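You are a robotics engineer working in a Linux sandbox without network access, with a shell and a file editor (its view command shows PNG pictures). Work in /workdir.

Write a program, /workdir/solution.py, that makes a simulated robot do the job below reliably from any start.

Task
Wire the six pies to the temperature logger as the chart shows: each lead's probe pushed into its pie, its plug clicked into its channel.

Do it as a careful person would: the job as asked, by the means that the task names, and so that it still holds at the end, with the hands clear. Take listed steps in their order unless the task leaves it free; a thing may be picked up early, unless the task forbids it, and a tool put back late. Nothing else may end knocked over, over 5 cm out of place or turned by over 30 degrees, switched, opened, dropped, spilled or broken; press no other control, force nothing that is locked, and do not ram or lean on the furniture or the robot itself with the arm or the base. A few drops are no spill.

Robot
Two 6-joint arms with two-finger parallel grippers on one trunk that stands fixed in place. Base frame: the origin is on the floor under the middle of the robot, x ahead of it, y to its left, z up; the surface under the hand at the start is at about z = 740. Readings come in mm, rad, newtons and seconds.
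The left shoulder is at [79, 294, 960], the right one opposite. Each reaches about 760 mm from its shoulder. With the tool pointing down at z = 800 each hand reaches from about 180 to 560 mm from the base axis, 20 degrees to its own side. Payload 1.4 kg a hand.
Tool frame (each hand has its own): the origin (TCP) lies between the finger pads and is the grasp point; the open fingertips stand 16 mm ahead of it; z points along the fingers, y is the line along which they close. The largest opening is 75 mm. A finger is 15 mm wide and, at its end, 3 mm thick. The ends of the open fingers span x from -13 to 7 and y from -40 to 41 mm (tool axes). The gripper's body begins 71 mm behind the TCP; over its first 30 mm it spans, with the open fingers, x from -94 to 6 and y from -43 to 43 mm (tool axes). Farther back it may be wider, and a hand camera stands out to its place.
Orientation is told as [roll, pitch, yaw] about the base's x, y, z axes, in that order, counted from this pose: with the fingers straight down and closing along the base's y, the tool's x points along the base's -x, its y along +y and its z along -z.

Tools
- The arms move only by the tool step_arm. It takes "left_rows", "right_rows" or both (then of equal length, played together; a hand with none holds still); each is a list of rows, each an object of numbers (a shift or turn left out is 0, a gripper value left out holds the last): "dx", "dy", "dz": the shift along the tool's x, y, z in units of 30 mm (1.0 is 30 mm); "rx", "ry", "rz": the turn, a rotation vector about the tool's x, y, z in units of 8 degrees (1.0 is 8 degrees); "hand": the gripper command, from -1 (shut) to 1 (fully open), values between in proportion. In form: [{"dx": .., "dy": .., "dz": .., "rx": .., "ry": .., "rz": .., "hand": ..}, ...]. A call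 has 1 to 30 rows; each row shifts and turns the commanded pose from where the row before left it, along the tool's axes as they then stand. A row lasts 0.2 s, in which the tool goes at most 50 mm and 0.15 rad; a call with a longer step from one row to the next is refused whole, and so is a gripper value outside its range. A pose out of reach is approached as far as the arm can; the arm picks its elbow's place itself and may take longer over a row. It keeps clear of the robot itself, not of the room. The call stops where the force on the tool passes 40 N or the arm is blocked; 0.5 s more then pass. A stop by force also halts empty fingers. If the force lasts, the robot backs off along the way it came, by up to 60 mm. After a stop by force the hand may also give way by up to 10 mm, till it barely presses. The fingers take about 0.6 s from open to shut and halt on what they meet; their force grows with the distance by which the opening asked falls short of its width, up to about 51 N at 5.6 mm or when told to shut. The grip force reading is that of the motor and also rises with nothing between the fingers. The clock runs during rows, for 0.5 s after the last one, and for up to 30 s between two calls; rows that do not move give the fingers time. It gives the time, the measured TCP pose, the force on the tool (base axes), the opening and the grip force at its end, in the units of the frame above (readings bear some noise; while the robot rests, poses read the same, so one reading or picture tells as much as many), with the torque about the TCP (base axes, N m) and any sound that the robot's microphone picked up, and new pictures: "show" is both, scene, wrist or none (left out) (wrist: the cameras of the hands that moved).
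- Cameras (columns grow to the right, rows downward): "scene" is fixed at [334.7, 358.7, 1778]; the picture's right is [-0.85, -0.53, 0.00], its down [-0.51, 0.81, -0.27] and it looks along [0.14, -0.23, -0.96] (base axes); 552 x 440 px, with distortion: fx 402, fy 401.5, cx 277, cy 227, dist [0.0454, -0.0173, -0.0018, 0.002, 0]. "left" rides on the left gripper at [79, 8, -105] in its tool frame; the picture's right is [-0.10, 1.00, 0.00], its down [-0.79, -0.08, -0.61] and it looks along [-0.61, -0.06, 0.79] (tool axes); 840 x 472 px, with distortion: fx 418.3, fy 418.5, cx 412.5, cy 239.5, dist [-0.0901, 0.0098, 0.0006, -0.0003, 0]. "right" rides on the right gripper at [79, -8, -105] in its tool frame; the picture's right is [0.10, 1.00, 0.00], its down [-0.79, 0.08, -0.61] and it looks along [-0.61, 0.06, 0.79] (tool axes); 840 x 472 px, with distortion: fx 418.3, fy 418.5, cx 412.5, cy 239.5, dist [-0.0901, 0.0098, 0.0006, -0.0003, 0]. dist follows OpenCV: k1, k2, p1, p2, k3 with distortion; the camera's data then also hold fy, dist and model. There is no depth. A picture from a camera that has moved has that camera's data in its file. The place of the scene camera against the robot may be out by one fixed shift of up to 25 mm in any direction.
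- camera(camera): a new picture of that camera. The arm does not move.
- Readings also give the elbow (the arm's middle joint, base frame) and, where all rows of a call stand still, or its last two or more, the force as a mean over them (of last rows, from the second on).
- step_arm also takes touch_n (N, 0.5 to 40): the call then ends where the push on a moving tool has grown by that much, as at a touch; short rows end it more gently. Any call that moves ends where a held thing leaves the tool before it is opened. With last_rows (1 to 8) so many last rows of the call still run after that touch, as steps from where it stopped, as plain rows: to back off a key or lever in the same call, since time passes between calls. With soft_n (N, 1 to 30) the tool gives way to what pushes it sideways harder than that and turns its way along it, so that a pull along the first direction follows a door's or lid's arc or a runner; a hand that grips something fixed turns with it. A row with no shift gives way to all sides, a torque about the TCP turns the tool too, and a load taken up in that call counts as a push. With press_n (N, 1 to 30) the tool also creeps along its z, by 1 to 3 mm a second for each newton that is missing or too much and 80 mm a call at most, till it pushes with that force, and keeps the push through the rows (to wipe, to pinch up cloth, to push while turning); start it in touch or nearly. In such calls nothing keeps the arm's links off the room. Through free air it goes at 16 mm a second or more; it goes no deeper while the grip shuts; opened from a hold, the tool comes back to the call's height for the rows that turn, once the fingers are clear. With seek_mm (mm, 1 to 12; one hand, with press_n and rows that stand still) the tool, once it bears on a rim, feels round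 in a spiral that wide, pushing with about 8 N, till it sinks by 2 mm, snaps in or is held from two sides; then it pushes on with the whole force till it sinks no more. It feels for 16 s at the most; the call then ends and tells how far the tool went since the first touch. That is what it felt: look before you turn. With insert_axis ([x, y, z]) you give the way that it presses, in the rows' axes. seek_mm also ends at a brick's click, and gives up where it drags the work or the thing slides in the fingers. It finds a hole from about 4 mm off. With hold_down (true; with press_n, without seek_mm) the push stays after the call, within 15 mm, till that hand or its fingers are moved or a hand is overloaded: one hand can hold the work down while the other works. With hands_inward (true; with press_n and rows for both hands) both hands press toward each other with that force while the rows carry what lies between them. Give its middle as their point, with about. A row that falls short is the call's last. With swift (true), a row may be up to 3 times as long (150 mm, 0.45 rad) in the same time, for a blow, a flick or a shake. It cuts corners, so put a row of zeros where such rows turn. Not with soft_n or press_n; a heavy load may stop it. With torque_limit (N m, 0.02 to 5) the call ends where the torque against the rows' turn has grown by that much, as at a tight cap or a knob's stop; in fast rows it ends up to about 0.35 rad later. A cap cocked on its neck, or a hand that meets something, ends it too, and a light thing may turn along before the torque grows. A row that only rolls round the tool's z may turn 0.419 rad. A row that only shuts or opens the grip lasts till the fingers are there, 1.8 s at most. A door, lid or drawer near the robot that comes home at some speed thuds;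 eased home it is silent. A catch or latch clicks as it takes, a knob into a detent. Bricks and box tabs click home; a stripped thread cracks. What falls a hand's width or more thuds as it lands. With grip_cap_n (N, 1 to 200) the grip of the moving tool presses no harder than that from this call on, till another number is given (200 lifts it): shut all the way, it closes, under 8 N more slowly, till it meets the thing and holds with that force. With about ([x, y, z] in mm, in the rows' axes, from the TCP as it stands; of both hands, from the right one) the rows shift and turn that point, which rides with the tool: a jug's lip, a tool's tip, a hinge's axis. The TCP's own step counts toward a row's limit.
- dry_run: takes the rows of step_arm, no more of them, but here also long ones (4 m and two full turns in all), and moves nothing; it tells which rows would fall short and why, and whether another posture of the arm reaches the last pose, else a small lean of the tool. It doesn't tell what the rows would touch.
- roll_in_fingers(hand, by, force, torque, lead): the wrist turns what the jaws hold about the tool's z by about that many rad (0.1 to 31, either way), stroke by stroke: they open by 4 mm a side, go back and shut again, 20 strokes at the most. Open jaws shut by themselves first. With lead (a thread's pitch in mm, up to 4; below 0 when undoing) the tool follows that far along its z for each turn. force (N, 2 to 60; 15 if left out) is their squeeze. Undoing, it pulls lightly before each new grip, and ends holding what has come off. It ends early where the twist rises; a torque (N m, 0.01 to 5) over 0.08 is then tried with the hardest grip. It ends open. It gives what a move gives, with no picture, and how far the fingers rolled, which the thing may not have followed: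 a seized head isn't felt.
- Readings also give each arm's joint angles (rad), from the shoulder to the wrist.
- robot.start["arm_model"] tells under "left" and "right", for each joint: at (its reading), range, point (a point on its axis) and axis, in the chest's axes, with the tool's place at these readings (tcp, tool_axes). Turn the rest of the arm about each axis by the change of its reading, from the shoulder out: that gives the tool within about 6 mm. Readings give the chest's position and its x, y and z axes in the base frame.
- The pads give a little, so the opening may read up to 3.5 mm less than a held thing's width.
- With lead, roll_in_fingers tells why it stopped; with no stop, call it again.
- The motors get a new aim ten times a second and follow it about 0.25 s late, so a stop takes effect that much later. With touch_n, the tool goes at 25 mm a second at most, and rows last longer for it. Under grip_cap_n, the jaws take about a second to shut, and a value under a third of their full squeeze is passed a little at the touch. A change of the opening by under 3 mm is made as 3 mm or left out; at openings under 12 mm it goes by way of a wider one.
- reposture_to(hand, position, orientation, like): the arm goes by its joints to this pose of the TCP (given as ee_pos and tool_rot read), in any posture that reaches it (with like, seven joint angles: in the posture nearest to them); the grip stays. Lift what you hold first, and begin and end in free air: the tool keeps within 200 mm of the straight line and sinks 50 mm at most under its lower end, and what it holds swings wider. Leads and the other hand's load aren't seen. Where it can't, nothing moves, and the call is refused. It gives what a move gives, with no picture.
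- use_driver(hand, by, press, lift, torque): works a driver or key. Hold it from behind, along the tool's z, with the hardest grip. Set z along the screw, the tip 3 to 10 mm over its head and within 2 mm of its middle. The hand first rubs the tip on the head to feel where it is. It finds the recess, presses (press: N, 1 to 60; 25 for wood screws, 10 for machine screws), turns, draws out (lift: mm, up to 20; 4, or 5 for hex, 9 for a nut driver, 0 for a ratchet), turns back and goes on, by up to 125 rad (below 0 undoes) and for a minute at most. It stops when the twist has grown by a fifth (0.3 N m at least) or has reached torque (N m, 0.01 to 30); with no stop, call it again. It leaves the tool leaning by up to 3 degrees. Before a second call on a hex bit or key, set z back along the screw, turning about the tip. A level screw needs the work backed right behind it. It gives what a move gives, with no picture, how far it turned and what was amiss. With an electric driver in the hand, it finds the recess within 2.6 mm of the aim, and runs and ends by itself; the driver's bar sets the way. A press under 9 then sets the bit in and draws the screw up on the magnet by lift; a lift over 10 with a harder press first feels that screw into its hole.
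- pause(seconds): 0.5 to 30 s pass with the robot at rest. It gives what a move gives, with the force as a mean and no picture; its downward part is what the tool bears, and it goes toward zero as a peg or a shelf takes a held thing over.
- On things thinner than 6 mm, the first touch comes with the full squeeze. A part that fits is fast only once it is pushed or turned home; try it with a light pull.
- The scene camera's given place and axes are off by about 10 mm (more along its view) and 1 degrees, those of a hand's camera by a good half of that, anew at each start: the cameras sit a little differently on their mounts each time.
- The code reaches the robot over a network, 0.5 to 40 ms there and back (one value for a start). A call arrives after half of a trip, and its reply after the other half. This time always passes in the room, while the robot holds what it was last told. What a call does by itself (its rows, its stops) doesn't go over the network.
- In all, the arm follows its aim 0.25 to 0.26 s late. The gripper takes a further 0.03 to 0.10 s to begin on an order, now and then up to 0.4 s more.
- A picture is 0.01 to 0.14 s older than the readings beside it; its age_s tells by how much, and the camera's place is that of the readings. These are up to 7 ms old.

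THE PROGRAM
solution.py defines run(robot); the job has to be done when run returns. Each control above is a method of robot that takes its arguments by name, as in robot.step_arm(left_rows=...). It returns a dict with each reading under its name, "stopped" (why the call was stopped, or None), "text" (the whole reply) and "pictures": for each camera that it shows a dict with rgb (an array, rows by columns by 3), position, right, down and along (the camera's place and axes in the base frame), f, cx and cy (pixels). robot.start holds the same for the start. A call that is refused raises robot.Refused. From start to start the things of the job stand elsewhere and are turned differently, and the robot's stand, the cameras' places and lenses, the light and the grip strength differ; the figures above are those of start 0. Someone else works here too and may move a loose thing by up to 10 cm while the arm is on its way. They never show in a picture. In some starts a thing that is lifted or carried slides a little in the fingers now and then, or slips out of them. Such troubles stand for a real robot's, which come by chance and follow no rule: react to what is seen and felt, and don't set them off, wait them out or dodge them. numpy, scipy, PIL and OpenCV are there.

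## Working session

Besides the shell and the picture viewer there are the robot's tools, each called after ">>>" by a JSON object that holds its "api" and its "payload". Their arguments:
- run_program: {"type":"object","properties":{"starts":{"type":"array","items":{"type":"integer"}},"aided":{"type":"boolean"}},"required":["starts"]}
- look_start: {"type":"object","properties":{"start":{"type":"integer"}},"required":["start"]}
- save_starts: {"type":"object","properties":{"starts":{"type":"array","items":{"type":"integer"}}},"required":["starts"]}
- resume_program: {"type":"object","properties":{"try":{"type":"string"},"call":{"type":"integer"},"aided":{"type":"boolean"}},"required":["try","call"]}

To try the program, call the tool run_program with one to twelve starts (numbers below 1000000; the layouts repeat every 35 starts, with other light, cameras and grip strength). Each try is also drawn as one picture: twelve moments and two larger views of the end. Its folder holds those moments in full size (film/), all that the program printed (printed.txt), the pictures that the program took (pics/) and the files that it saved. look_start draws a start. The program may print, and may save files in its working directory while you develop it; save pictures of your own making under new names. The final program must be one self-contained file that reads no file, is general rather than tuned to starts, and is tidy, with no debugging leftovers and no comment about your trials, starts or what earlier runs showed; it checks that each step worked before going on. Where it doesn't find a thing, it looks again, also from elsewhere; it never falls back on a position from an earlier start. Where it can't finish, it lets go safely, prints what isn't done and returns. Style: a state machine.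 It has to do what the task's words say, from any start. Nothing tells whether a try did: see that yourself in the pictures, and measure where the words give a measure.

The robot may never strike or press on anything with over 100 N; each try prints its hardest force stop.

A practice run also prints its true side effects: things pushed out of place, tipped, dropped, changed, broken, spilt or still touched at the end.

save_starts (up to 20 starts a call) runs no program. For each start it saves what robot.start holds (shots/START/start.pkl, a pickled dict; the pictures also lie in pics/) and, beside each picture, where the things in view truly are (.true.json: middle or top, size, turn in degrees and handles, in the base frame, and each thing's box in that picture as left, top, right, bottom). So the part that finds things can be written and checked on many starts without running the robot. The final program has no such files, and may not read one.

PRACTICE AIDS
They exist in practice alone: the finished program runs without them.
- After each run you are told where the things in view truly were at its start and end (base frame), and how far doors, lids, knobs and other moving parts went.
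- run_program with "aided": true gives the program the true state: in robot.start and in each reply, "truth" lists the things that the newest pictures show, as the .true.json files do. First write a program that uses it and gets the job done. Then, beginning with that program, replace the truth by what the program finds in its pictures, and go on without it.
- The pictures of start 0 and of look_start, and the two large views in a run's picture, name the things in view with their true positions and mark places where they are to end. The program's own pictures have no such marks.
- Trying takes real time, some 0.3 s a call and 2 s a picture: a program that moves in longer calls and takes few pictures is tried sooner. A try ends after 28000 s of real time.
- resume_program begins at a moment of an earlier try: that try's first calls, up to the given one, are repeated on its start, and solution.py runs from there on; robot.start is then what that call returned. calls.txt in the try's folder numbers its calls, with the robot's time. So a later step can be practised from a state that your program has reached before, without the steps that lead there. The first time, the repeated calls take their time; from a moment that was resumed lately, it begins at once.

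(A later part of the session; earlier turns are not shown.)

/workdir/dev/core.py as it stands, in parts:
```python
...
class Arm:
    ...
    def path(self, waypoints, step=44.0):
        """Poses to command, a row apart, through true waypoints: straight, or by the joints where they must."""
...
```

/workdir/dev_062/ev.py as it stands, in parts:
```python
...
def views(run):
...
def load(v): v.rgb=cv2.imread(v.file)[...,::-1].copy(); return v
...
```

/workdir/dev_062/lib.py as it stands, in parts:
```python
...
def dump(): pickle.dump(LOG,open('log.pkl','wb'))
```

>>> {"api": "run_program", "payload": {"starts": [1015,1019,1021,1022,1024,1027,1030,1033,1035,1043,1047,1049], "aided": false}}

```text
start 1015: the program ran to its end; ended at 972 s after 1078 calls; force stops 1, the hardest at 40 N; side effects: none; picture: runs/064_start1015/film.png
truly, at the start (base frame, mm): red lead middle [533.0, 528.0, 743.0]; red probe middle [404.0, 489.0, 746.0], turned -65.0 degrees; red plug middle [426.0, 457.0, 746.0], turned -65.0 degrees; blue lead middle [609.0, 324.0, 743.0]; blue probe middle [493.0, 390.0, 746.0], turned -112.0 degrees; blue plug middle [485.0, 353.0, 746.0], turned -112.0 degrees; green lead middle [584.0, 234.0, 743.0]; green probe middle [461.0, 289.0, 746.0], turned -106.0 degrees; green plug middle [457.0, 250.0, 746.0], turned -106.0 degrees; black lead middle [498.0, -160.0, 743.0]; black probe middle [372.0, -112.0, 746.0], turned -103.0 degrees; black plug middle [370.0, -150.0, 746.0], turned -103.0 degrees; white lead middle [580.0, -225.0, 743.0]; white probe middle [446.0, -222.0, 746.0], turned -83.0 degrees; white plug middle [456.0, -260.0, 746.0], turned -83.0 degrees; purple lead middle [537.0, -385.0, 743.0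]
truly, at the end (base frame, mm): red lead middle [505.0, 128.0, 835.0]; red probe middle [394.0, 167.0, 798.0], turned -96.0 degrees; red plug middle [559.0, 88.0, 807.0], turned -8.0 degrees; blue lead middle [560.0, 108.0, 829.0]; blue probe middle [475.0, 160.0, 798.0], turned -94.0 degrees; blue plug middle [566.0, 17.0, 807.0], turned 47.0 degrees; green lead middle [499.0, 158.0, 826.0]; green probe middle [387.0, 86.0, 798.0], turned -135.0 degrees; green plug middle [552.0, 160.0, 807.0], turned -90.0 degrees; black lead middle [526.0, 162.0, 816.0]; black probe middle [468.0, 78.0, 798.0], turned -53.0 degrees; black plug middle [555.0, 124.0, 807.0], turned -20.0 degrees; white lead middle [496.0, 77.0, 832.0]; white probe middle [379.0, 4.0, 798.0], turned -61.0 degrees; white plug middle [563.0, 53.0, 807.0], turned -34.0 degrees; purple lead middle [526.0, -9.0, 821.0]
all six pies are wired

start 1019: the program ran to its end; ended at 996 s after 1120 calls; force stops 0; side effects: none; picture: runs/064_start1019/film.png
truly, at the start (base frame, mm): red lead middle [373.0, 365.0, 746.0]; red probe middle [253.0, 422.0, 746.0], turned -109.0 degrees; red plug middle [246.0, 384.0, 746.0], turned -109.0 degrees; blue lead middle [526.0, 399.0, 743.0]; blue probe middle [404.0, 343.0, 746.0], turned -57.0 degrees; blue plug middle [430.0, 314.0, 746.0], turned -57.0 degrees; green lead middle [476.0, 175.0, 743.0]; green probe middle [359.0, 241.0, 746.0], turned -111.0 degrees; green plug middle [351.0, 203.0, 746.0], turned -111.0 degrees; black lead middle [562.0, -205.0, 742.0]; black probe middle [438.0, -188.0, 746.0], turned -92.0 degrees; black plug middle [443.0, -227.0, 746.0], turned -92.0 degrees; white lead middle [369.0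, -226.0, 742.0]; white probe middle [243.0, -177.0, 746.0], turned -84.0 degrees; white plug middle [253.0, -214.0, 746.0], turned -84.0 degrees; purple lead middle [425.0, -410.0, 743.0]
truly, at the end (base frame, mm): red lead middle [357.0, 5.0, 854.0]; red probe middle [280.0, 94.0, 798.0], turned -129.0 degrees; red plug middle [452.0, 48.0, 807.0], turned -40.0 degrees; blue lead middle [446.0, 17.0, 833.0]; blue probe middle [361.0, 97.0, 798.0], turned -144.0 degrees; blue plug middle [467.0, -22.0, 807.0], turned -45.0 degrees; green lead middle [379.0, 83.0, 831.0]; green probe middle [282.0, 12.0, 798.0], turned -164.0 degrees; green plug middle [436.0, 118.0, 807.0], turned -100.0 degrees; black lead middle [420.0, 116.0, 830.0]; black probe middle [364.0, 15.0, 798.0], turned -53.0 degrees; black plug middle [444.0, 83.0, 807.0], turned -24.0 degrees; white lead middle [398.0, -26.0, 808.0]; white probe middle [285.0, -70.0, 798.0], turned -19.0 degrees; white plug middle [459.0, 13.0, 807.0], turned -31.0 degrees; purple lead middle [426.0, -52.0, 822.0]
all six pies are wired

start 1021: the program ran to its end; ended at 1095 s after 1178 calls; force stops 0; side effects: none; picture: runs/064_start1021/film.png
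truly, at the start (base frame, mm): red lead middle [476.0, 477.0, 747.0]; red probe middle [350.0, 519.0, 746.0], turned -101.0 degrees; red plug middle [348.0, 480.0, 746.0], turned -102.0 degrees; blue lead middle [560.0, 497.0, 743.0]; blue probe middle [436.0, 446.0, 746.0], turned -60.0 degrees; blue plug middle [461.0, 417.0, 746.0], turned -60.0 degrees; green lead middle [467.0, 415.0, 743.0]; green probe middle [343.0, 362.0, 746.0], turned -59.0 degrees; green plug middle [368.0, 333.0, 746.0], turned -58.0 degrees; black lead middle [616.0, -80.0, 743.0]; black probe middle [483.0, -89.0, 746.0], turned -80.0 degrees; black plug middle [495.0, -125.0, 746.0], turned -80.0 degrees; white lead middle [632.0, -158.0, 743.0]; white probe middle [500.0, -186.0, 746.0], turned -68.0 degrees; white plug middle [520.0, -219.0, 746.0], turned -68.0 degrees; purple lead middle [508.0, -251.0, 742.0]
truly, at the end (base frame, mm): red lead middle [505.0, 167.0, 812.0]; red probe middle [396.0, 140.0, 798.0], turned -98.0 degrees; red plug middle [582.0, 146.0, 807.0], turned -12.0 degrees; blue lead middle [551.0, 149.0, 820.0]; blue probe middle [478.0, 145.0, 798.0], turned -118.0 degrees; blue plug middle [585.0, 74.0, 807.0], turned -17.0 degrees; green lead middle [511.0, 145.0, 815.0]; green probe middle [401.0, 58.0, 798.0], turned 108.0 degrees; green plug middle [578.0, 218.0, 807.0], turned -82.0 degrees; black lead middle [566.0, 159.0, 837.0]; black probe middle [483.0, 63.0, 798.0], turned -59.0 degrees; black plug middle [580.0, 181.0, 807.0], turned -67.0 degrees; white lead middle [510.0, 81.0, 825.0]; white probe middle [406.0, -24.0, 798.0], turned -59.0 degrees; white plug middle [583.0, 110.0, 807.0], turned -3.0 degrees; purple lead middle [582.0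, -31.0, 831.0]
hover: the hand has no room over the hole
all six pies are wired

start 1022: the program ran to its end; ended at 1378 s after 1472 calls; force stops 0; side effects: none; picture: runs/064_start1022/film.png
truly, at the start (base frame, mm): red lead middle [412.0, 420.0, 743.0]; red probe middle [288.0, 470.0, 746.0], turned -104.0 degrees; red plug middle [285.0, 432.0, 746.0], turned -104.0 degrees; blue lead middle [559.0, 332.0, 743.0]; blue probe middle [440.0, 394.0, 746.0], turned -112.0 degrees; blue plug middle [433.0, 354.0, 746.0], turned -108.0 degrees; green lead middle [419.0, 258.0, 743.0]; green probe middle [293.0, 305.0, 746.0], turned -102.0 degrees; green plug middle [291.0, 266.0, 746.0], turned -102.0 degrees; black lead middle [432.0, -165.0, 743.0]; black probe middle [311.0, -138.0, 746.0], turned -112.0 degrees; black plug middle [303.0, -175.0, 746.0], turned -112.0 degrees; white lead middle [541.0, -215.0, 743.0]; white probe middle [410.0, -187.0, 746.0], turned -94.0 degrees; white plug middle [414.0, -225.0, 746.0], turned -94.0 degrees; purple lead middle [436.0, -277.0, 743.0]
truly, at the end (base frame, mm): red lead middle [459.0, 168.0, 824.0]; red probe middle [345.0, 166.0, 798.0], turned -114.0 degrees; red plug middle [530.0, 102.0, 807.0], turned -17.0 degrees; blue lead middle [523.0, 105.0, 832.0]; blue probe middle [427.0, 176.0, 798.0], turned -97.0 degrees; blue plug middle [533.0, 30.0, 807.0], turned -75.0 degrees; green lead middle [457.0, 142.0, 828.0]; green probe middle [355.0, 85.0, 798.0], turned 127.0 degrees; green plug middle [529.0, 173.0, 807.0], turned -87.0 degrees; black lead middle [497.0, 63.0, 800.0]; black probe middle [437.0, 95.0, 798.0], turned -76.0 degrees; black plug middle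 [530.0, 138.0, 807.0], turned 86.0 degrees; white lead middle [467.0, 88.0, 826.0]; white probe middle [366.0, 4.0, 798.0], turned -59.0 degrees; white plug middle [532.0, 65.0, 807.0], turned -30.0 degrees; purple lead middle [510.0, -37.0, 805.0]
push: the right arm has no room to push
enter: the purple probe does not find its hole
lift: the blue probe sits too near the edge of the pads
all six pies are wired

start 1024: the program ran to its end; ended at 1072 s after 1166 calls; force stops 0; side effects: none; picture: runs/064_start1024/film.png
truly, at the start (base frame, mm): red lead middle [462.0, 472.0, 743.0]; red probe middle [330.0, 446.0, 746.0], turned -71.0 degrees; red plug middle [348.0, 412.0, 746.0], turned -71.0 degrees; blue lead middle [550.0, 265.0, 743.0]; blue probe middle [450.0, 354.0, 746.0], turned -123.0 degrees; blue plug middle [434.0, 319.0, 746.0], turned -123.0 degrees; green lead middle [565.0, 187.0, 748.0]; green probe middle [445.0, 242.0, 746.0], turned -112.0 degrees; green plug middle [437.0, 204.0, 746.0], turned -112.0 degrees; black lead middle [523.0, -217.0, 743.0]; black probe middle [393.0, -183.0, 746.0], turned -96.0 degrees; black plug middle [395.0, -222.0, 746.0], turned -96.0 degrees; white lead middle [437.0, -298.0, 743.0]; white probe middle [305.0, -275.0, 746.0], turned -91.0 degrees; white plug middle [310.0, -313.0, 746.0], turned -91.0 degrees; purple lead middle [611.0, -400.0, 743.0]
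truly, at the end (base frame, mm): red lead middle [460.0, 112.0, 834.0]; red probe middle [349.0, 119.0, 798.0], turned -105.0 degrees; red plug middle [526.0, 52.0, 807.0], turned 17.0 degrees; blue lead middle [525.0, 69.0, 832.0]; blue probe middle [430.0, 115.0, 801.0], turned -88.0 degrees; blue plug middle [529.0, -19.0, 807.0], turned -17.0 degrees; green lead middle [430.0, 106.0, 822.0]; green probe middle [345.0, 38.0, 798.0], turned 40.0 degrees; green plug middle [522.0, 124.0, 807.0], turned -94.0 degrees; black lead middle [483.0, 123.0, 814.0]; black probe middle [426.0, 33.0, 798.0], turned -51.0 degrees; black plug middle [524.0, 88.0, 807.0], turned -18.0 degrees; white lead middle [460.0, -37.0, 805.0]; white probe middle [341.0, -44.0, 798.0], turned -60.0 degrees; white plug middle [528.0, 17.0, 807.0], turned -14.0 degrees; purple lead middle [499.0, -67.0, 804.0]
all six pies are wired

start 1027: the program ran to its end; ended at 1014 s after 1067 calls; force stops 0; side effects: none; picture: runs/064_start1027/film.png
truly, at the start (base frame, mm): red lead middle [474.0, 350.0, 743.0]; red probe middle [359.0, 439.0, 746.0], turned -122.0 degrees; red plug middle [364.0, 391.0, 746.0], turned -125.0 degrees; blue lead middle [487.0, 319.0, 744.0]; blue probe middle [358.0, 350.0, 746.0], turned -95.0 degrees; blue plug middle [358.0, 313.0, 746.0], turned -99.0 degrees; green lead middle [483.0, 187.0, 743.0]; green probe middle [373.0, 264.0, 746.0], turned -117.0 degrees; green plug middle [362.0, 227.0, 746.0], turned -117.0 degrees; black lead middle [652.0, -192.0, 742.0]; black probe middle [535.0, -177.0, 746.0], turned -71.0 degrees; black plug middle [553.0, -212.0, 746.0], turned -71.0 degrees; white lead middle [464.0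, -174.0, 742.0]; white probe middle [339.0, -154.0, 746.0], turned -58.0 degrees; white plug middle [364.0, -183.0, 746.0], turned -58.0 degrees; purple lead middle [575.0, -448.0, 743.0]
truly, at the end (base frame, mm): red lead middle [520.0, 106.0, 829.0]; red probe middle [401.0, 122.0, 798.0], turned -102.0 degrees; red plug middle [591.0, 45.0, 807.0], turned -52.0 degrees; blue lead middle [570.0, 53.0, 834.0]; blue probe middle [483.0, 120.0, 798.0], turned -100.0 degrees; blue plug middle [586.0, -27.0, 807.0], turned -78.0 degrees; green lead middle [515.0, 94.0, 827.0]; green probe middle [399.0, 40.0, 798.0], turned 158.0 degrees; green plug middle [595.0, 117.0, 807.0], turned -91.0 degrees; black lead middle [559.0, 43.0, 877.0]; black probe middle [481.0, 38.0, 798.0], turned -63.0 degrees; black plug middle [593.0, 81.0, 807.0], turned -61.0 degrees; white lead middle [524.0, -26.0, 816.0]; white probe middle [397.0, -42.0, 798.0], turned -63.0 degrees; white plug middle [588.0, 9.0, 807.0], turned -79.0 degrees; purple lead middle [539.0, -52.0, 820.0]
all six pies are wired

start 1030: the program ran to its end; ended at 1013 s after 1128 calls; force stops 1, the hardest at 40 N; side effects: none; picture: runs/064_start1030/film.png
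truly, at the start (base frame, mm): red lead middle [542.0, 354.0, 743.0]; red probe middle [424.0, 418.0, 746.0], turned -110.0 degrees; red plug middle [417.0, 380.0, 746.0], turned -110.0 degrees; blue lead middle [419.0, 281.0, 743.0]; blue probe middle [300.0, 343.0, 746.0], turned -109.0 degrees; blue plug middle [293.0, 305.0, 746.0], turned -109.0 degrees; green lead middle [521.0, 197.0, 743.0]; green probe middle [413.0, 272.0, 746.0], turned -123.0 degrees; green plug middle [398.0, 237.0, 746.0], turned -123.0 degrees; black lead middle [566.0, -195.0, 743.0]; black probe middle [432.0, -208.0, 746.0], turned -76.0 degrees; black plug middle [447.0, -243.0, 746.0], turned -76.0 degrees; white lead middle [457.0, -297.0, 743.0]; white probe middle [324.0, -282.0, 746.0], turned -88.0 degrees; white plug middle [331.0, -320.0, 746.0], turned -88.0 degrees; purple lead middle [522.0, -483.0, 743.0]
truly, at the end (base frame, mm): red lead middle [455.0, 56.0, 834.0]; red probe middle [329.0, 86.0, 798.0], turned -120.0 degrees; red plug middle [522.0, 38.0, 807.0], turned -75.0 degrees; blue lead middle [507.0, 42.0, 834.0]; blue probe middle [411.0, 93.0, 798.0], turned -140.0 degrees; blue plug middle [522.0, -34.0, 807.0], turned 39.0 degrees; green lead middle [470.0, 52.0, 835.0]; green probe middle [336.0, 5.0, 798.0], turned 61.0 degrees; green plug middle [522.0, 110.0, 807.0], turned -95.0 degrees; black lead middle [485.0, 102.0, 815.0]; black probe middle [417.0, 11.0, 798.0], turned -55.0 degrees; black plug middle [522.0, 74.0, 807.0], turned -34.0 degrees; white lead middle [453.0, 10.0, 827.0]; white probe middle [342.0, -77.0, 798.0], turned -61.0 degrees; white plug middle [522.0, 2.0, 807.0], turned -9.0 degrees; purple lead middle [502.0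, -80.0, 803.0]
all six pies are wired

start 1033: the program ran to its end; ended at 997 s after 1089 calls; force stops 0; side effects: none; picture: runs/064_start1033/film.png
truly, at the start (base frame, mm): red lead middle [452.0, 355.0, 743.0]; red probe middle [318.0, 366.0, 746.0], turned -87.0 degrees; red plug middle [326.0, 329.0, 746.0], turned -87.0 degrees; blue lead middle [470.0, 254.0, 743.0]; blue probe middle [337.0, 238.0, 746.0], turned -75.0 degrees; blue plug middle [353.0, 203.0, 746.0], turned -75.0 degrees; green lead middle [495.0, 129.0, 742.0]; green probe middle [374.0, 141.0, 746.0], turned -95.0 degrees; green plug middle [376.0, 103.0, 746.0], turned -95.0 degrees; black lead middle [408.0, -271.0, 743.0]; black probe middle [274.0, -278.0, 746.0], turned -79.0 degrees; black plug middle [288.0, -314.0, 746.0], turned -79.0 degrees; white lead middle [444.0, -400.0, 743.0]; white probe middle [317.0, -355.0, 746.0], turned -108.0 degrees; white plug middle [318.0, -391.0, 746.0], turned -101.0 degrees; purple lead middle [495.0, -451.0, 743.0]
truly, at the end (base frame, mm): red lead middle [410.0, -4.0, 819.0]; red probe middle [296.0, 21.0, 798.0], turned -135.0 degrees; red plug middle [472.0, -62.0, 807.0], turned -78.0 degrees; blue lead middle [441.0, -71.0, 828.0]; blue probe middle [378.0, 15.0, 798.0], turned -121.0 degrees; blue plug middle [472.0, -134.0, 807.0], turned 7.0 degrees; green lead middle [398.0, -62.0, 829.0]; green probe middle [291.0, -61.0, 798.0], turned -170.0 degrees; green plug middle [472.0, 10.0, 807.0], turned -114.0 degrees; black lead middle [454.0, 9.0, 816.0]; black probe middle [373.0, -66.0, 798.0], turned -60.0 degrees; black plug middle [472.0, -26.0, 807.0], turned -68.0 degrees; white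 lead middle [397.0, -131.0, 818.0]; white probe middle [285.0, -143.0, 798.0], turned -3.0 degrees; white plug middle [472.0, -98.0, 807.0], turned -50.0 degrees; purple lead middle [415.0, -152.0, 820.0]
all six pies are wired

start 1035: the program ran to its end; ended at 992 s after 1039 calls; force stops 0; side effects: none; picture: runs/064_start1035/film.png
truly, at the start (base frame, mm): red lead middle [422.0, 410.0, 743.0]; red probe middle [290.0, 437.0, 746.0], turned -93.0 degrees; red plug middle [294.0, 398.0, 746.0], turned -93.0 degrees; blue lead middle [436.0, 336.0, 743.0]; blue probe middle [302.0, 336.0, 746.0], turned -82.0 degrees; blue plug middle [313.0, 300.0, 746.0], turned -82.0 degrees; green lead middle [498.0, 179.0, 743.0]; green probe middle [397.0, 266.0, 746.0], turned -122.0 degrees; green plug middle [381.0, 230.0, 746.0], turned -122.0 degrees; black lead middle [540.0, -189.0, 743.0]; black probe middle [407.0, -172.0, 746.0], turned -89.0 degrees; black plug middle [414.0, -210.0, 746.0], turned -89.0 degrees; white lead middle [545.0, -268.0, 743.0]; white probe middle [413.0, -288.0, 746.0], turned -73.0 degrees; white plug middle [430.0, -322.0, 746.0], turned -73.0 degrees; purple lead middle [526.0, -383.0, 743.0]
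truly, at the end (base frame, mm): red lead middle [389.0, 87.0, 833.0]; red probe middle [281.0, 106.0, 798.0], turned -156.0 degrees; red plug middle [442.0, 37.0, 807.0], turned -11.0 degrees; blue lead middle [451.0, 30.0, 830.0]; blue probe middle [363.0, 103.0, 798.0], turned -109.0 degrees; blue plug middle [447.0, -34.0, 807.0], turned -76.0 degrees; green lead middle [380.0, 16.0, 837.0]; green probe middle [278.0, 24.0, 798.0], turned 167.0 degrees; green plug middle [437.0, 109.0, 807.0], turned -128.0 degrees; black lead middle [403.0, 111.0, 816.0]; black probe middle [360.0, 21.0, 798.0], turned -18.0 degrees; black plug middle [440.0, 73.0, 807.0], turned -22.0 degrees; white lead middle [377.0, 25.0, 832.0]; white probe middle [275.0, -58.0, 798.0], turned -25.0 degrees; white plug middle [445.0, 1.0, 807.0], turned 28.0 degrees; purple lead middle [415.0, -73.0, 819.0]
all six pies are wired

start 1043: the program ran to its end; ended at 1015 s after 1092 calls; force stops 0; side effects: none; picture: runs/064_start1043/film.png
truly, at the start (base frame, mm): red lead middle [528.0, 426.0, 744.0]; red probe middle [405.0, 484.0, 746.0], turned -119.0 degrees; red plug middle [413.0, 462.0, 746.0], turned -124.0 degrees; blue lead middle [518.0, 442.0, 743.0]; blue probe middle [397.0, 384.0, 746.0], turned -54.0 degrees; blue plug middle [425.0, 355.0, 746.0], turned -60.0 degrees; green lead middle [427.0, 329.0, 742.0]; green probe middle [291.0, 334.0, 746.0], turned -68.0 degrees; green plug middle [311.0, 301.0, 746.0], turned -68.0 degrees; black lead middle [444.0, -144.0, 744.0]; black probe middle [313.0, -116.0, 746.0], turned -95.0 degrees; black plug middle [317.0, -153.0, 746.0], turned -88.0 degrees; white lead middle [386.0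, -194.0, 743.0]; white probe middle [254.0, -216.0, 746.0], turned -73.0 degrees; white plug middle [271.0, -250.0, 746.0], turned -72.0 degrees; purple lead middle [467.0, -415.0, 743.0]
truly, at the end (base frame, mm): red lead middle [398.0, 99.0, 836.0]; red probe middle [284.0, 127.0, 798.0], turned 85.0 degrees; red plug middle [460.0, 81.0, 807.0], turned -135.0 degrees; blue lead middle [436.0, 91.0, 822.0]; blue probe middle [366.0, 129.0, 798.0], turned -143.0 degrees; blue plug middle [464.0, 9.0, 807.0], turned -42.0 degrees; green lead middle [393.0, 112.0, 827.0]; green plug middle [455.0, 153.0, 807.0], turned -93.0 degrees; black lead middle [431.0, 140.0, 807.0]; black probe middle [368.0, 47.0, 798.0], turned -46.0 degrees; black plug middle [458.0, 117.0, 807.0], turned -26.0 degrees; white lead middle [401.0, 17.0, 810.0]; white probe middle [288.0, -36.0, 798.0], turned -52.0 degrees; white plug middle [462.0, 45.0, 807.0], turned -4.0 degrees; purple lead middle [431.0, -28.0, 822.0]; purple probe middle [370.0, -35.0, 798.0], turned -90.0 degrees
all six pies are wired

start 1047: the program ran to its end; ended at 962 s after 1053 calls; force stops 1, the hardest at 40 N; side effects: none; picture: runs/064_start1047/film.png
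truly, at the start (base frame, mm): red lead middle [505.0, 410.0, 743.0]; red probe middle [369.0, 424.0, 746.0], turned -90.0 degrees; red plug middle [383.0, 391.0, 746.0], turned -82.0 degrees; blue lead middle [502.0, 374.0, 743.0]; blue probe middle [366.0, 339.0, 746.0], turned -68.0 degrees; blue plug middle [398.0, 310.0, 746.0], turned -73.0 degrees; green lead middle [517.0, 200.0, 743.0]; green probe middle [385.0, 222.0, 746.0], turned -91.0 degrees; green plug middle [390.0, 183.0, 746.0], turned -91.0 degrees; black lead middle [417.0, -197.0, 743.0]; black probe middle [287.0, -163.0, 746.0], turned -96.0 degrees; black plug middle [289.0, -201.0, 746.0], turned -96.0 degrees; white lead middle [506.0, -323.0, 743.0]; white probe middle [386.0, -262.0, 746.0], turned -108.0 degrees; white plug middle [380.0, -300.0, 746.0], turned -108.0 degrees; purple lead middle [556.0, -442.0, 743.0]
truly, at the end (base frame, mm): red lead middle [459.0, 60.0, 829.0]; red probe middle [333.0, 103.0, 798.0], turned 8.0 degrees; red plug middle [528.0, 44.0, 807.0], turned -74.0 degrees; blue lead middle [490.0, 51.0, 814.0]; blue probe middle [415.0, 108.0, 798.0], turned -136.0 degrees; blue plug middle [530.0, -27.0, 807.0], turned -60.0 degrees; green lead middle [417.0, 81.0, 830.0]; green probe middle [338.0, 21.0, 798.0], turned 2.0 degrees; green plug middle [527.0, 116.0, 807.0], turned -92.0 degrees; black lead middle [477.0, 115.0, 811.0]; black probe middle [419.0, 26.0, 798.0], turned -23.0 degrees; black plug middle [528.0, 80.0, 807.0], turned 6.0 degrees; white lead middle [453.0, 19.0, 830.0]; white probe middle [342.0, -61.0, 798.0], turned -38.0 degrees; white plug middle [530.0, 8.0, 807.0], turned -40.0 degrees; purple lead middle [487.0, -53.0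, 821.0]
all six pies are wired

start 1049: the program ran to its end; ended at 1064 s after 1126 calls; force stops 1, the hardest at 40 N; side effects: none; picture: runs/064_start1049/film.png
truly, at the start (base frame, mm): red lead middle [552.0, 550.0, 743.0]; red probe middle [418.0, 547.0, 746.0], turned -81.0 degrees; red plug middle [430.0, 511.0, 746.0], turned -81.0 degrees; blue lead middle [591.0, 349.0, 744.0]; blue probe middle [497.0, 442.0, 746.0], turned -126.0 degrees; blue plug middle [480.0, 408.0, 746.0], turned -126.0 degrees; green lead middle [568.0, 396.0, 743.0]; green probe middle [443.0, 347.0, 746.0], turned -60.0 degrees; green plug middle [468.0, 317.0, 746.0], turned -60.0 degrees; black lead middle [600.0, -124.0, 743.0]; black probe middle [470.0, -91.0, 746.0], turned -96.0 degrees; black plug middle [472.0, -129.0, 746.0], turned -96.0 degrees; white lead middle [423.0, -164.0, 743.0]; white probe middle [292.0, -136.0, 746.0], turned -94.0 degrees; white plug middle [296.0, -175.0, 746.0], turned -94.0 degrees; purple lead middle [624.0, -265.0, 743.0]
truly, at the end (base frame, mm): red lead middle [465.0, 168.0, 837.0]; red probe middle [346.0, 187.0, 798.0], turned -114.0 degrees; red plug middle [535.0, 127.0, 807.0], turned 4.0 degrees; blue lead middle [525.0, 130.0, 834.0]; blue probe middle [427.0, 188.0, 798.0], turned -123.0 degrees; blue plug middle [530.0, 55.0, 807.0], turned -22.0 degrees; green lead middle [478.0, 144.0, 832.0]; green probe middle [346.0, 105.0, 798.0], turned 64.0 degrees; green plug middle [542.0, 198.0, 807.0], turned -113.0 degrees; black lead middle [489.0, 196.0, 817.0]; black probe middle [428.0, 106.0, 798.0], turned -49.0 degrees; black plug middle [539.0, 162.0, 807.0], turned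 4.0 degrees; white lead middle [465.0, 53.0, 808.0]; white probe middle [346.0, 23.0, 798.0], turned -58.0 degrees; white plug middle [533.0, 91.0, 807.0], turned -6.0 degrees; purple lead middle [485.0, 23.0, 820.0]
lift: the purple plug sits too near the edge of the pads
all six pies are wired
```

```bash
cd /workdir; ls runs/064_start1015 runs/064_start1015/film; ls runs/064_start1015/pics | sort -n | tail -6; cat dev/near.py; cat > dev/fin.py <<'EOF'
# the last two hand pictures (inspection) of each run
import sys,glob,cv2,numpy as np
ims=[]
for d in sorted(glob.glob(f'runs/{sys.argv[1]}_*'))[int(sys.argv[2]):int(sys.argv[3])]:
    fs=sorted(glob.glob(d+'/pics/*t.png'),key=lambda f:int(f.split('/')[-1].split('_')[0]))[-2:]
    for f in fs:
        im=cv2.imread(f)[:380,170:670][::-1,::-1].copy(); im=(255*(im/255.)**.8).astype(np.uint8)
        cv2.putText(im,d[14:],(3,16),0,.6,(0,255,255),2); ims.append(im)
while len(ims)%4: ims.append(ims[0]*0)
cv2.imwrite('tmp/m.png',np.vstack([np.hstack(ims[i:i+4]) for i in range(0,len(ims),4)]))
EOF
python3 dev/fin.py 064 0 6
```

```text
runs/064_start1015:
calls.txt
film
film.png
pics
printed.txt
solution.py

runs/064_start1015/film:
00_0s.png
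01_36s.png
02_71s.png
03_115s.png
04_160s.png
05_223s.png
06_347s.png
07_479s.png
08_621s.png
09_726s.png
10_851s.png
11_972s.png
1102_left.json
1102_left.png
1131_left.json
1131_left.png
1133_left.json
1133_left.png
# crops of the pictures of a run that look closely at a point: near.py RUN x y z [maxdist]
import sys,glob,json,cv2,numpy as np; sys.path.insert(0,'dev')
from core import *
run=sys.argv[1]; P=np.array(list(map(float,sys.argv[2:5]))); D=float(sys.argv[5]) if len(sys.argv)>5 else 190
ims=[]
for f in sorted(glob.glob(f'runs/{run}/pics/*t.json')):
    j=json.load(open(f))
    if norm(np.array(j['position'])-P)>D: continue
    j['rgb']=cv2.imread(f[:-4]+'png'); v=View(j); uv=v.project(P)
    if not v.inside(uv): continue
    im=cv2.copyMakeBorder(j['rgb'],95,95,95,95,0); x,y=uv.astype(int); im=cv2.resize(im[y:y+190,x:x+190],None,fx=1.6,fy=1.6,interpolation=cv2.INTER_CUBIC)
    im=(255*(im/255.)**.7).astype(np.uint8)[::-1,::-1].copy(); cv2.putText(im,f.split('/')[-1][:-5],(2,14),0,.5,(0,255,255),1); ims.append(im)
print(len(ims)); ims=ims[-15:]
while len(ims)%5: ims.append(ims[0]*0)
cv2.imwrite('tmp/m.png',np.vstack([np.hstack(ims[i:i+5]) for i in range(0,len(ims),5)]))
```

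View /workdir/tmp/m.png

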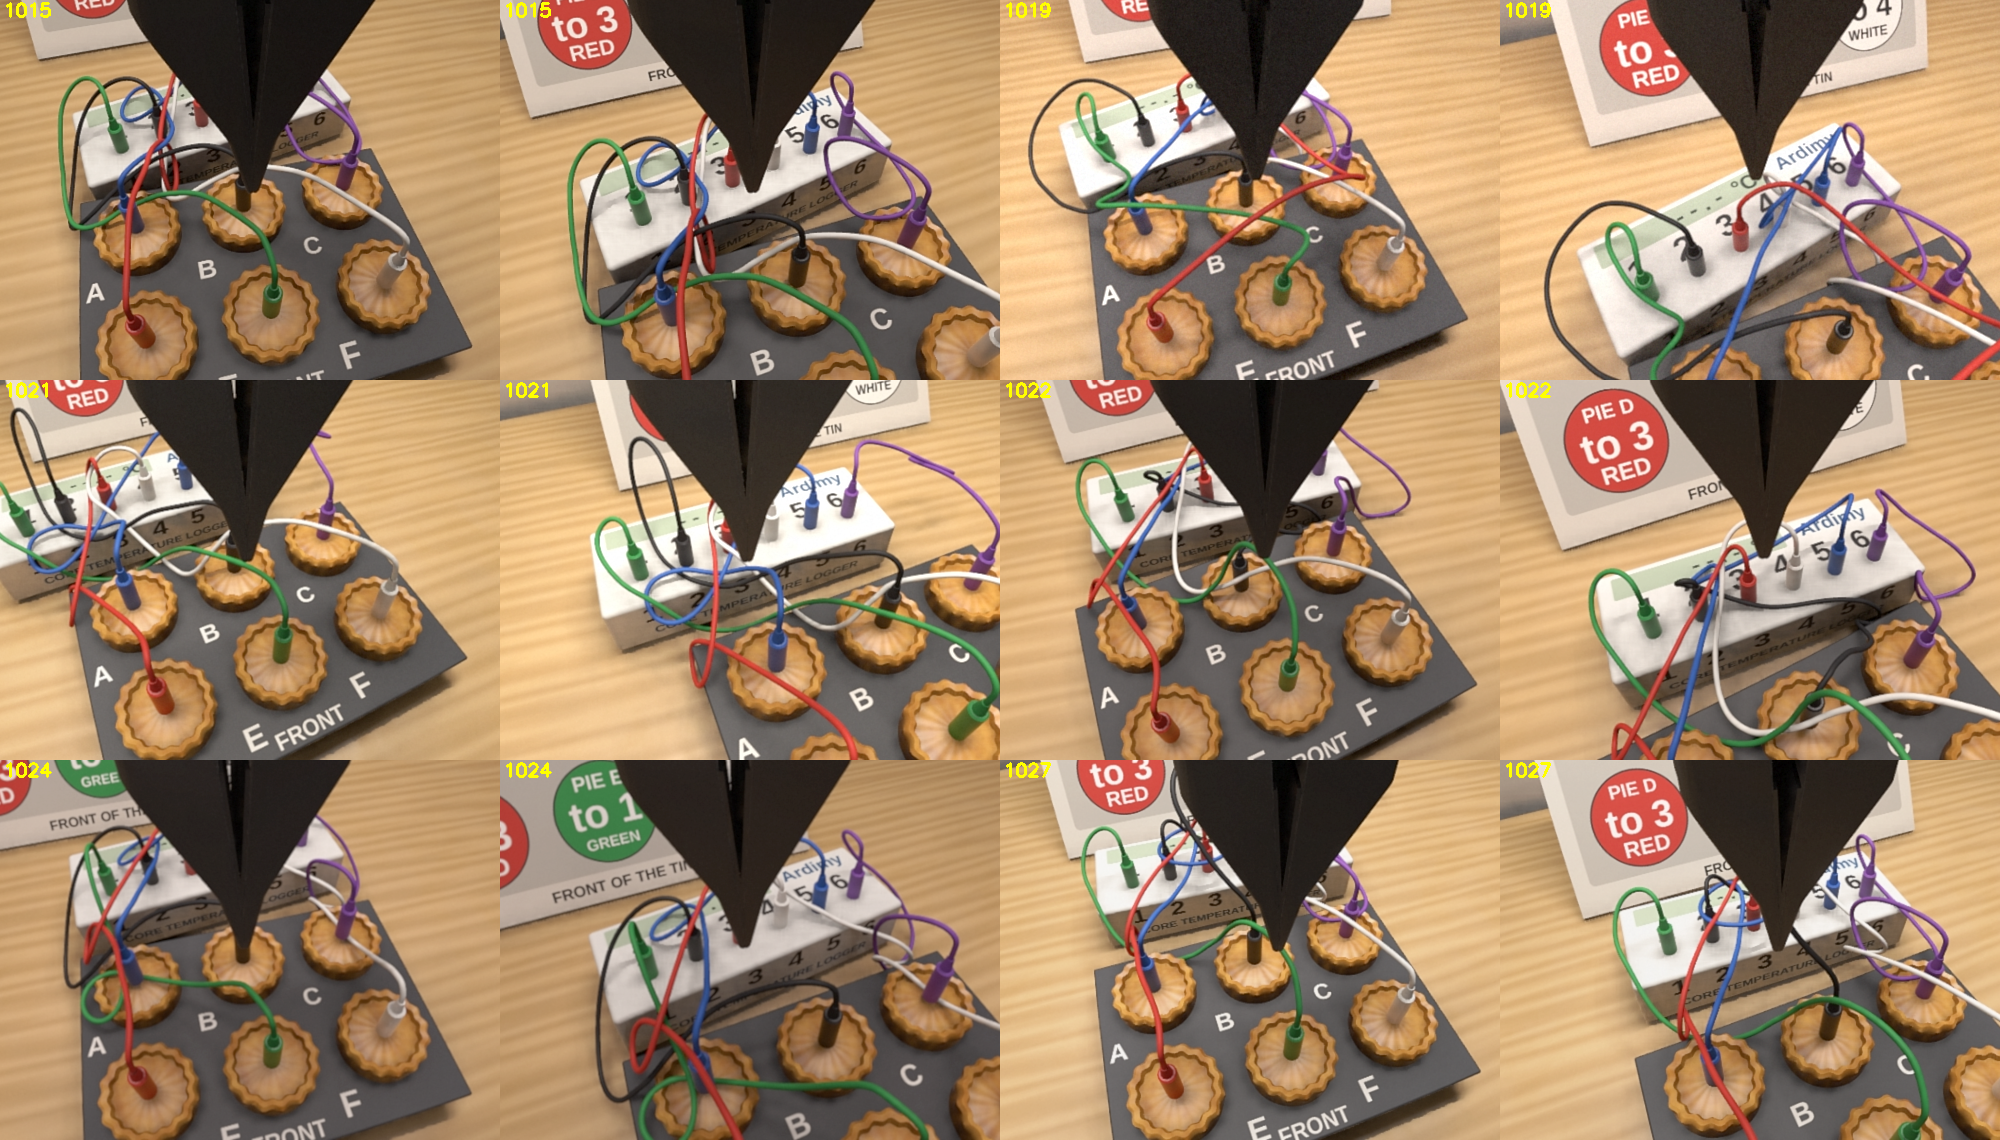

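```bash
cd /workdir; python3 dev/fin.py 064 6 12; python3 - <<'EOF'
import cv2,glob,numpy as np
ims=[]
for d in sorted(glob.glob('/workdir/runs/064_*')):
    fs=sorted(glob.glob(d+'/film/*.png')); a,b=cv2.imread(fs[0]),cv2.imread(fs[-1])
    im=cv2.addWeighted(a,.5,b,.5,0); im=cv2.resize(im,(480,int(480*im.shape[0]/im.shape[1])),interpolation=cv2.INTER_AREA); cv2.putText(im,d[-4:],(3,16),0,.6,(0,255,255),2); ims.append(im)
print(a.shape)
cv2.imwrite('/workdir/tmp/m2.png',np.vstack([np.hstack(ims[i:i+4]) for i in range(0,12,4)]))
EOF
```

```text
(400, 640, 3)
```

View /workdir/tmp/m.png

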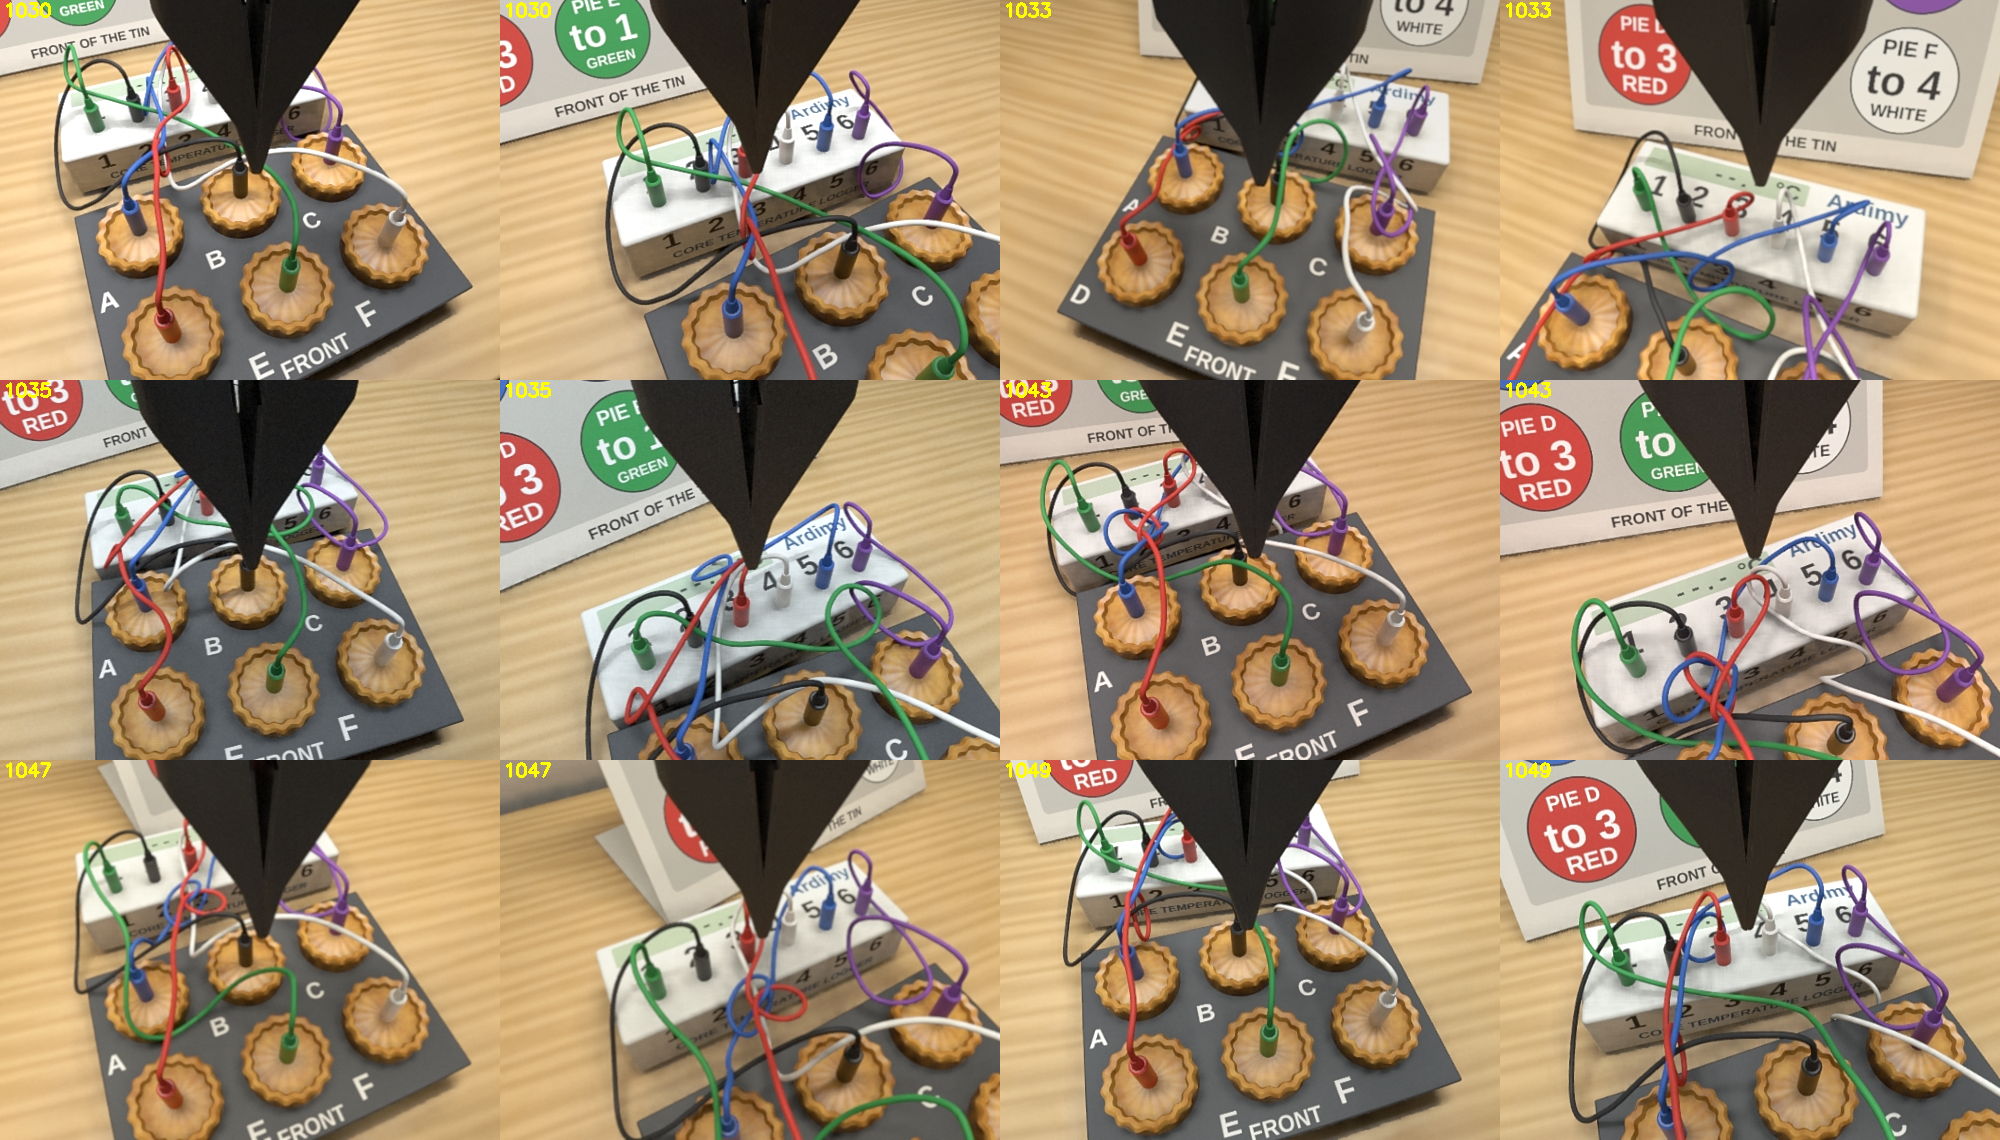

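View /workdir/tmp/m2.png

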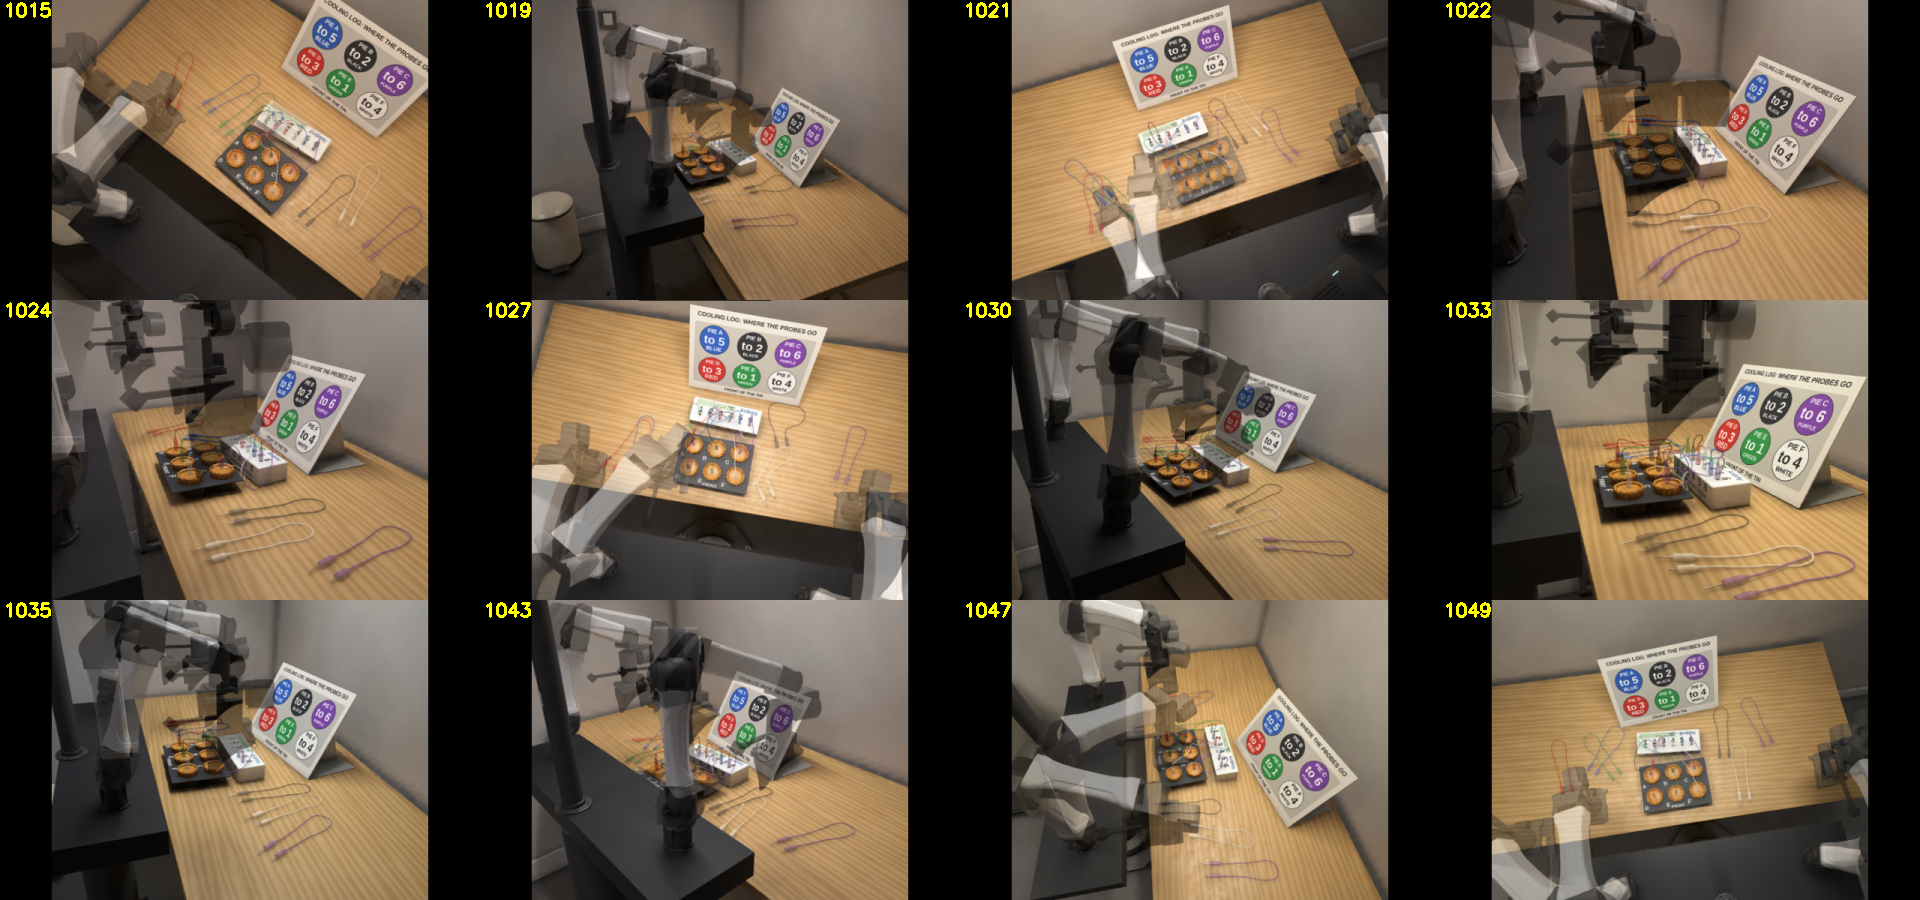

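```bash
cd /workdir; cat > dev/t92.py <<'EOF'
# true start places of tin and logger per layout, from all saved truths
import sys,glob,json,pickle; sys.path.insert(0,'dev')
from core import *
T={}
for f in glob.glob('shots/*/pics/*.true.json')+glob.glob('shots/*/*.true.json'):
    n=int(f.split('/')[1])%35; j=json.load(open(f)); j=j if isinstance(j,list) else j.get('things',[])
    for t in j:
        if t['name'] in('pie tin','temperature logger'): T.setdefault((n,t['name']),t)
for d in sorted(glob.glob('runs/0[456]*')):
    n=int(d.split('start')[1])%35
    try: fh=open(d+'/views.pkl','rb')
    except OSError: continue
    while 1:
        try: v=pickle.load(fh)
        except Exception: break
        if v.tag!='survey': break
        for t in v.truth or []:
            if t['name'] in('pie tin','temperature logger'): T.setdefault((n,t['name']),t)
pickle.dump(T,open('tmp/places.pkl','wb'))
print(len(T))
for n in map(int,sys.argv[1:]): print(n,[(T[n,k].get('centre'),T[n,k].get('yaw')) for k in('pie tin','temperature logger') if (n,k) in T])
EOF
python3 dev/t92.py 0 4 6 7 9 12 15 18 20 28 32 34; python3 dev/near.py 064_start1022 447 13 795 170
```

```text
27
0 [([421.0, 83.0, 766.0], -95.0), ([590.0, 70.0, 768.0], -90.0)]
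4 [([317.0, 13.0, 766.0], -88.0), ([486.0, 36.0, 768.0], -84.0)]
6 [([433.0, 105.0, 766.0], -87.0), ([600.0, 128.0, 767.0], -87.0)]
7 []
9 []
12 []
15 []
18 []
20 []
28 [([318.0, 78.0, 766.0], -91.0), ([479.0, 64.0, 767.0], -86.0)]
32 [([373.0, 23.0, 766.0], -87.0), ([547.0, 27.0, 767.0], -89.0)]
34 [([381.0, 106.0, 766.0], -90.0), ([552.0, 107.0, 767.0], -95.0)]
29
```

```bash
cd /workdir; sed -i 's/ims=ims\[-15:\]/ims=ims[-30:]/; s/%5/%6/; s/i:i+5\]) for i in range(0,len(ims),5)/i:i+6]) for i in range(0,len(ims),6)/' dev/near.py; python3 dev/near.py 064_start1022 447 13 800 170
```

```text
32
```

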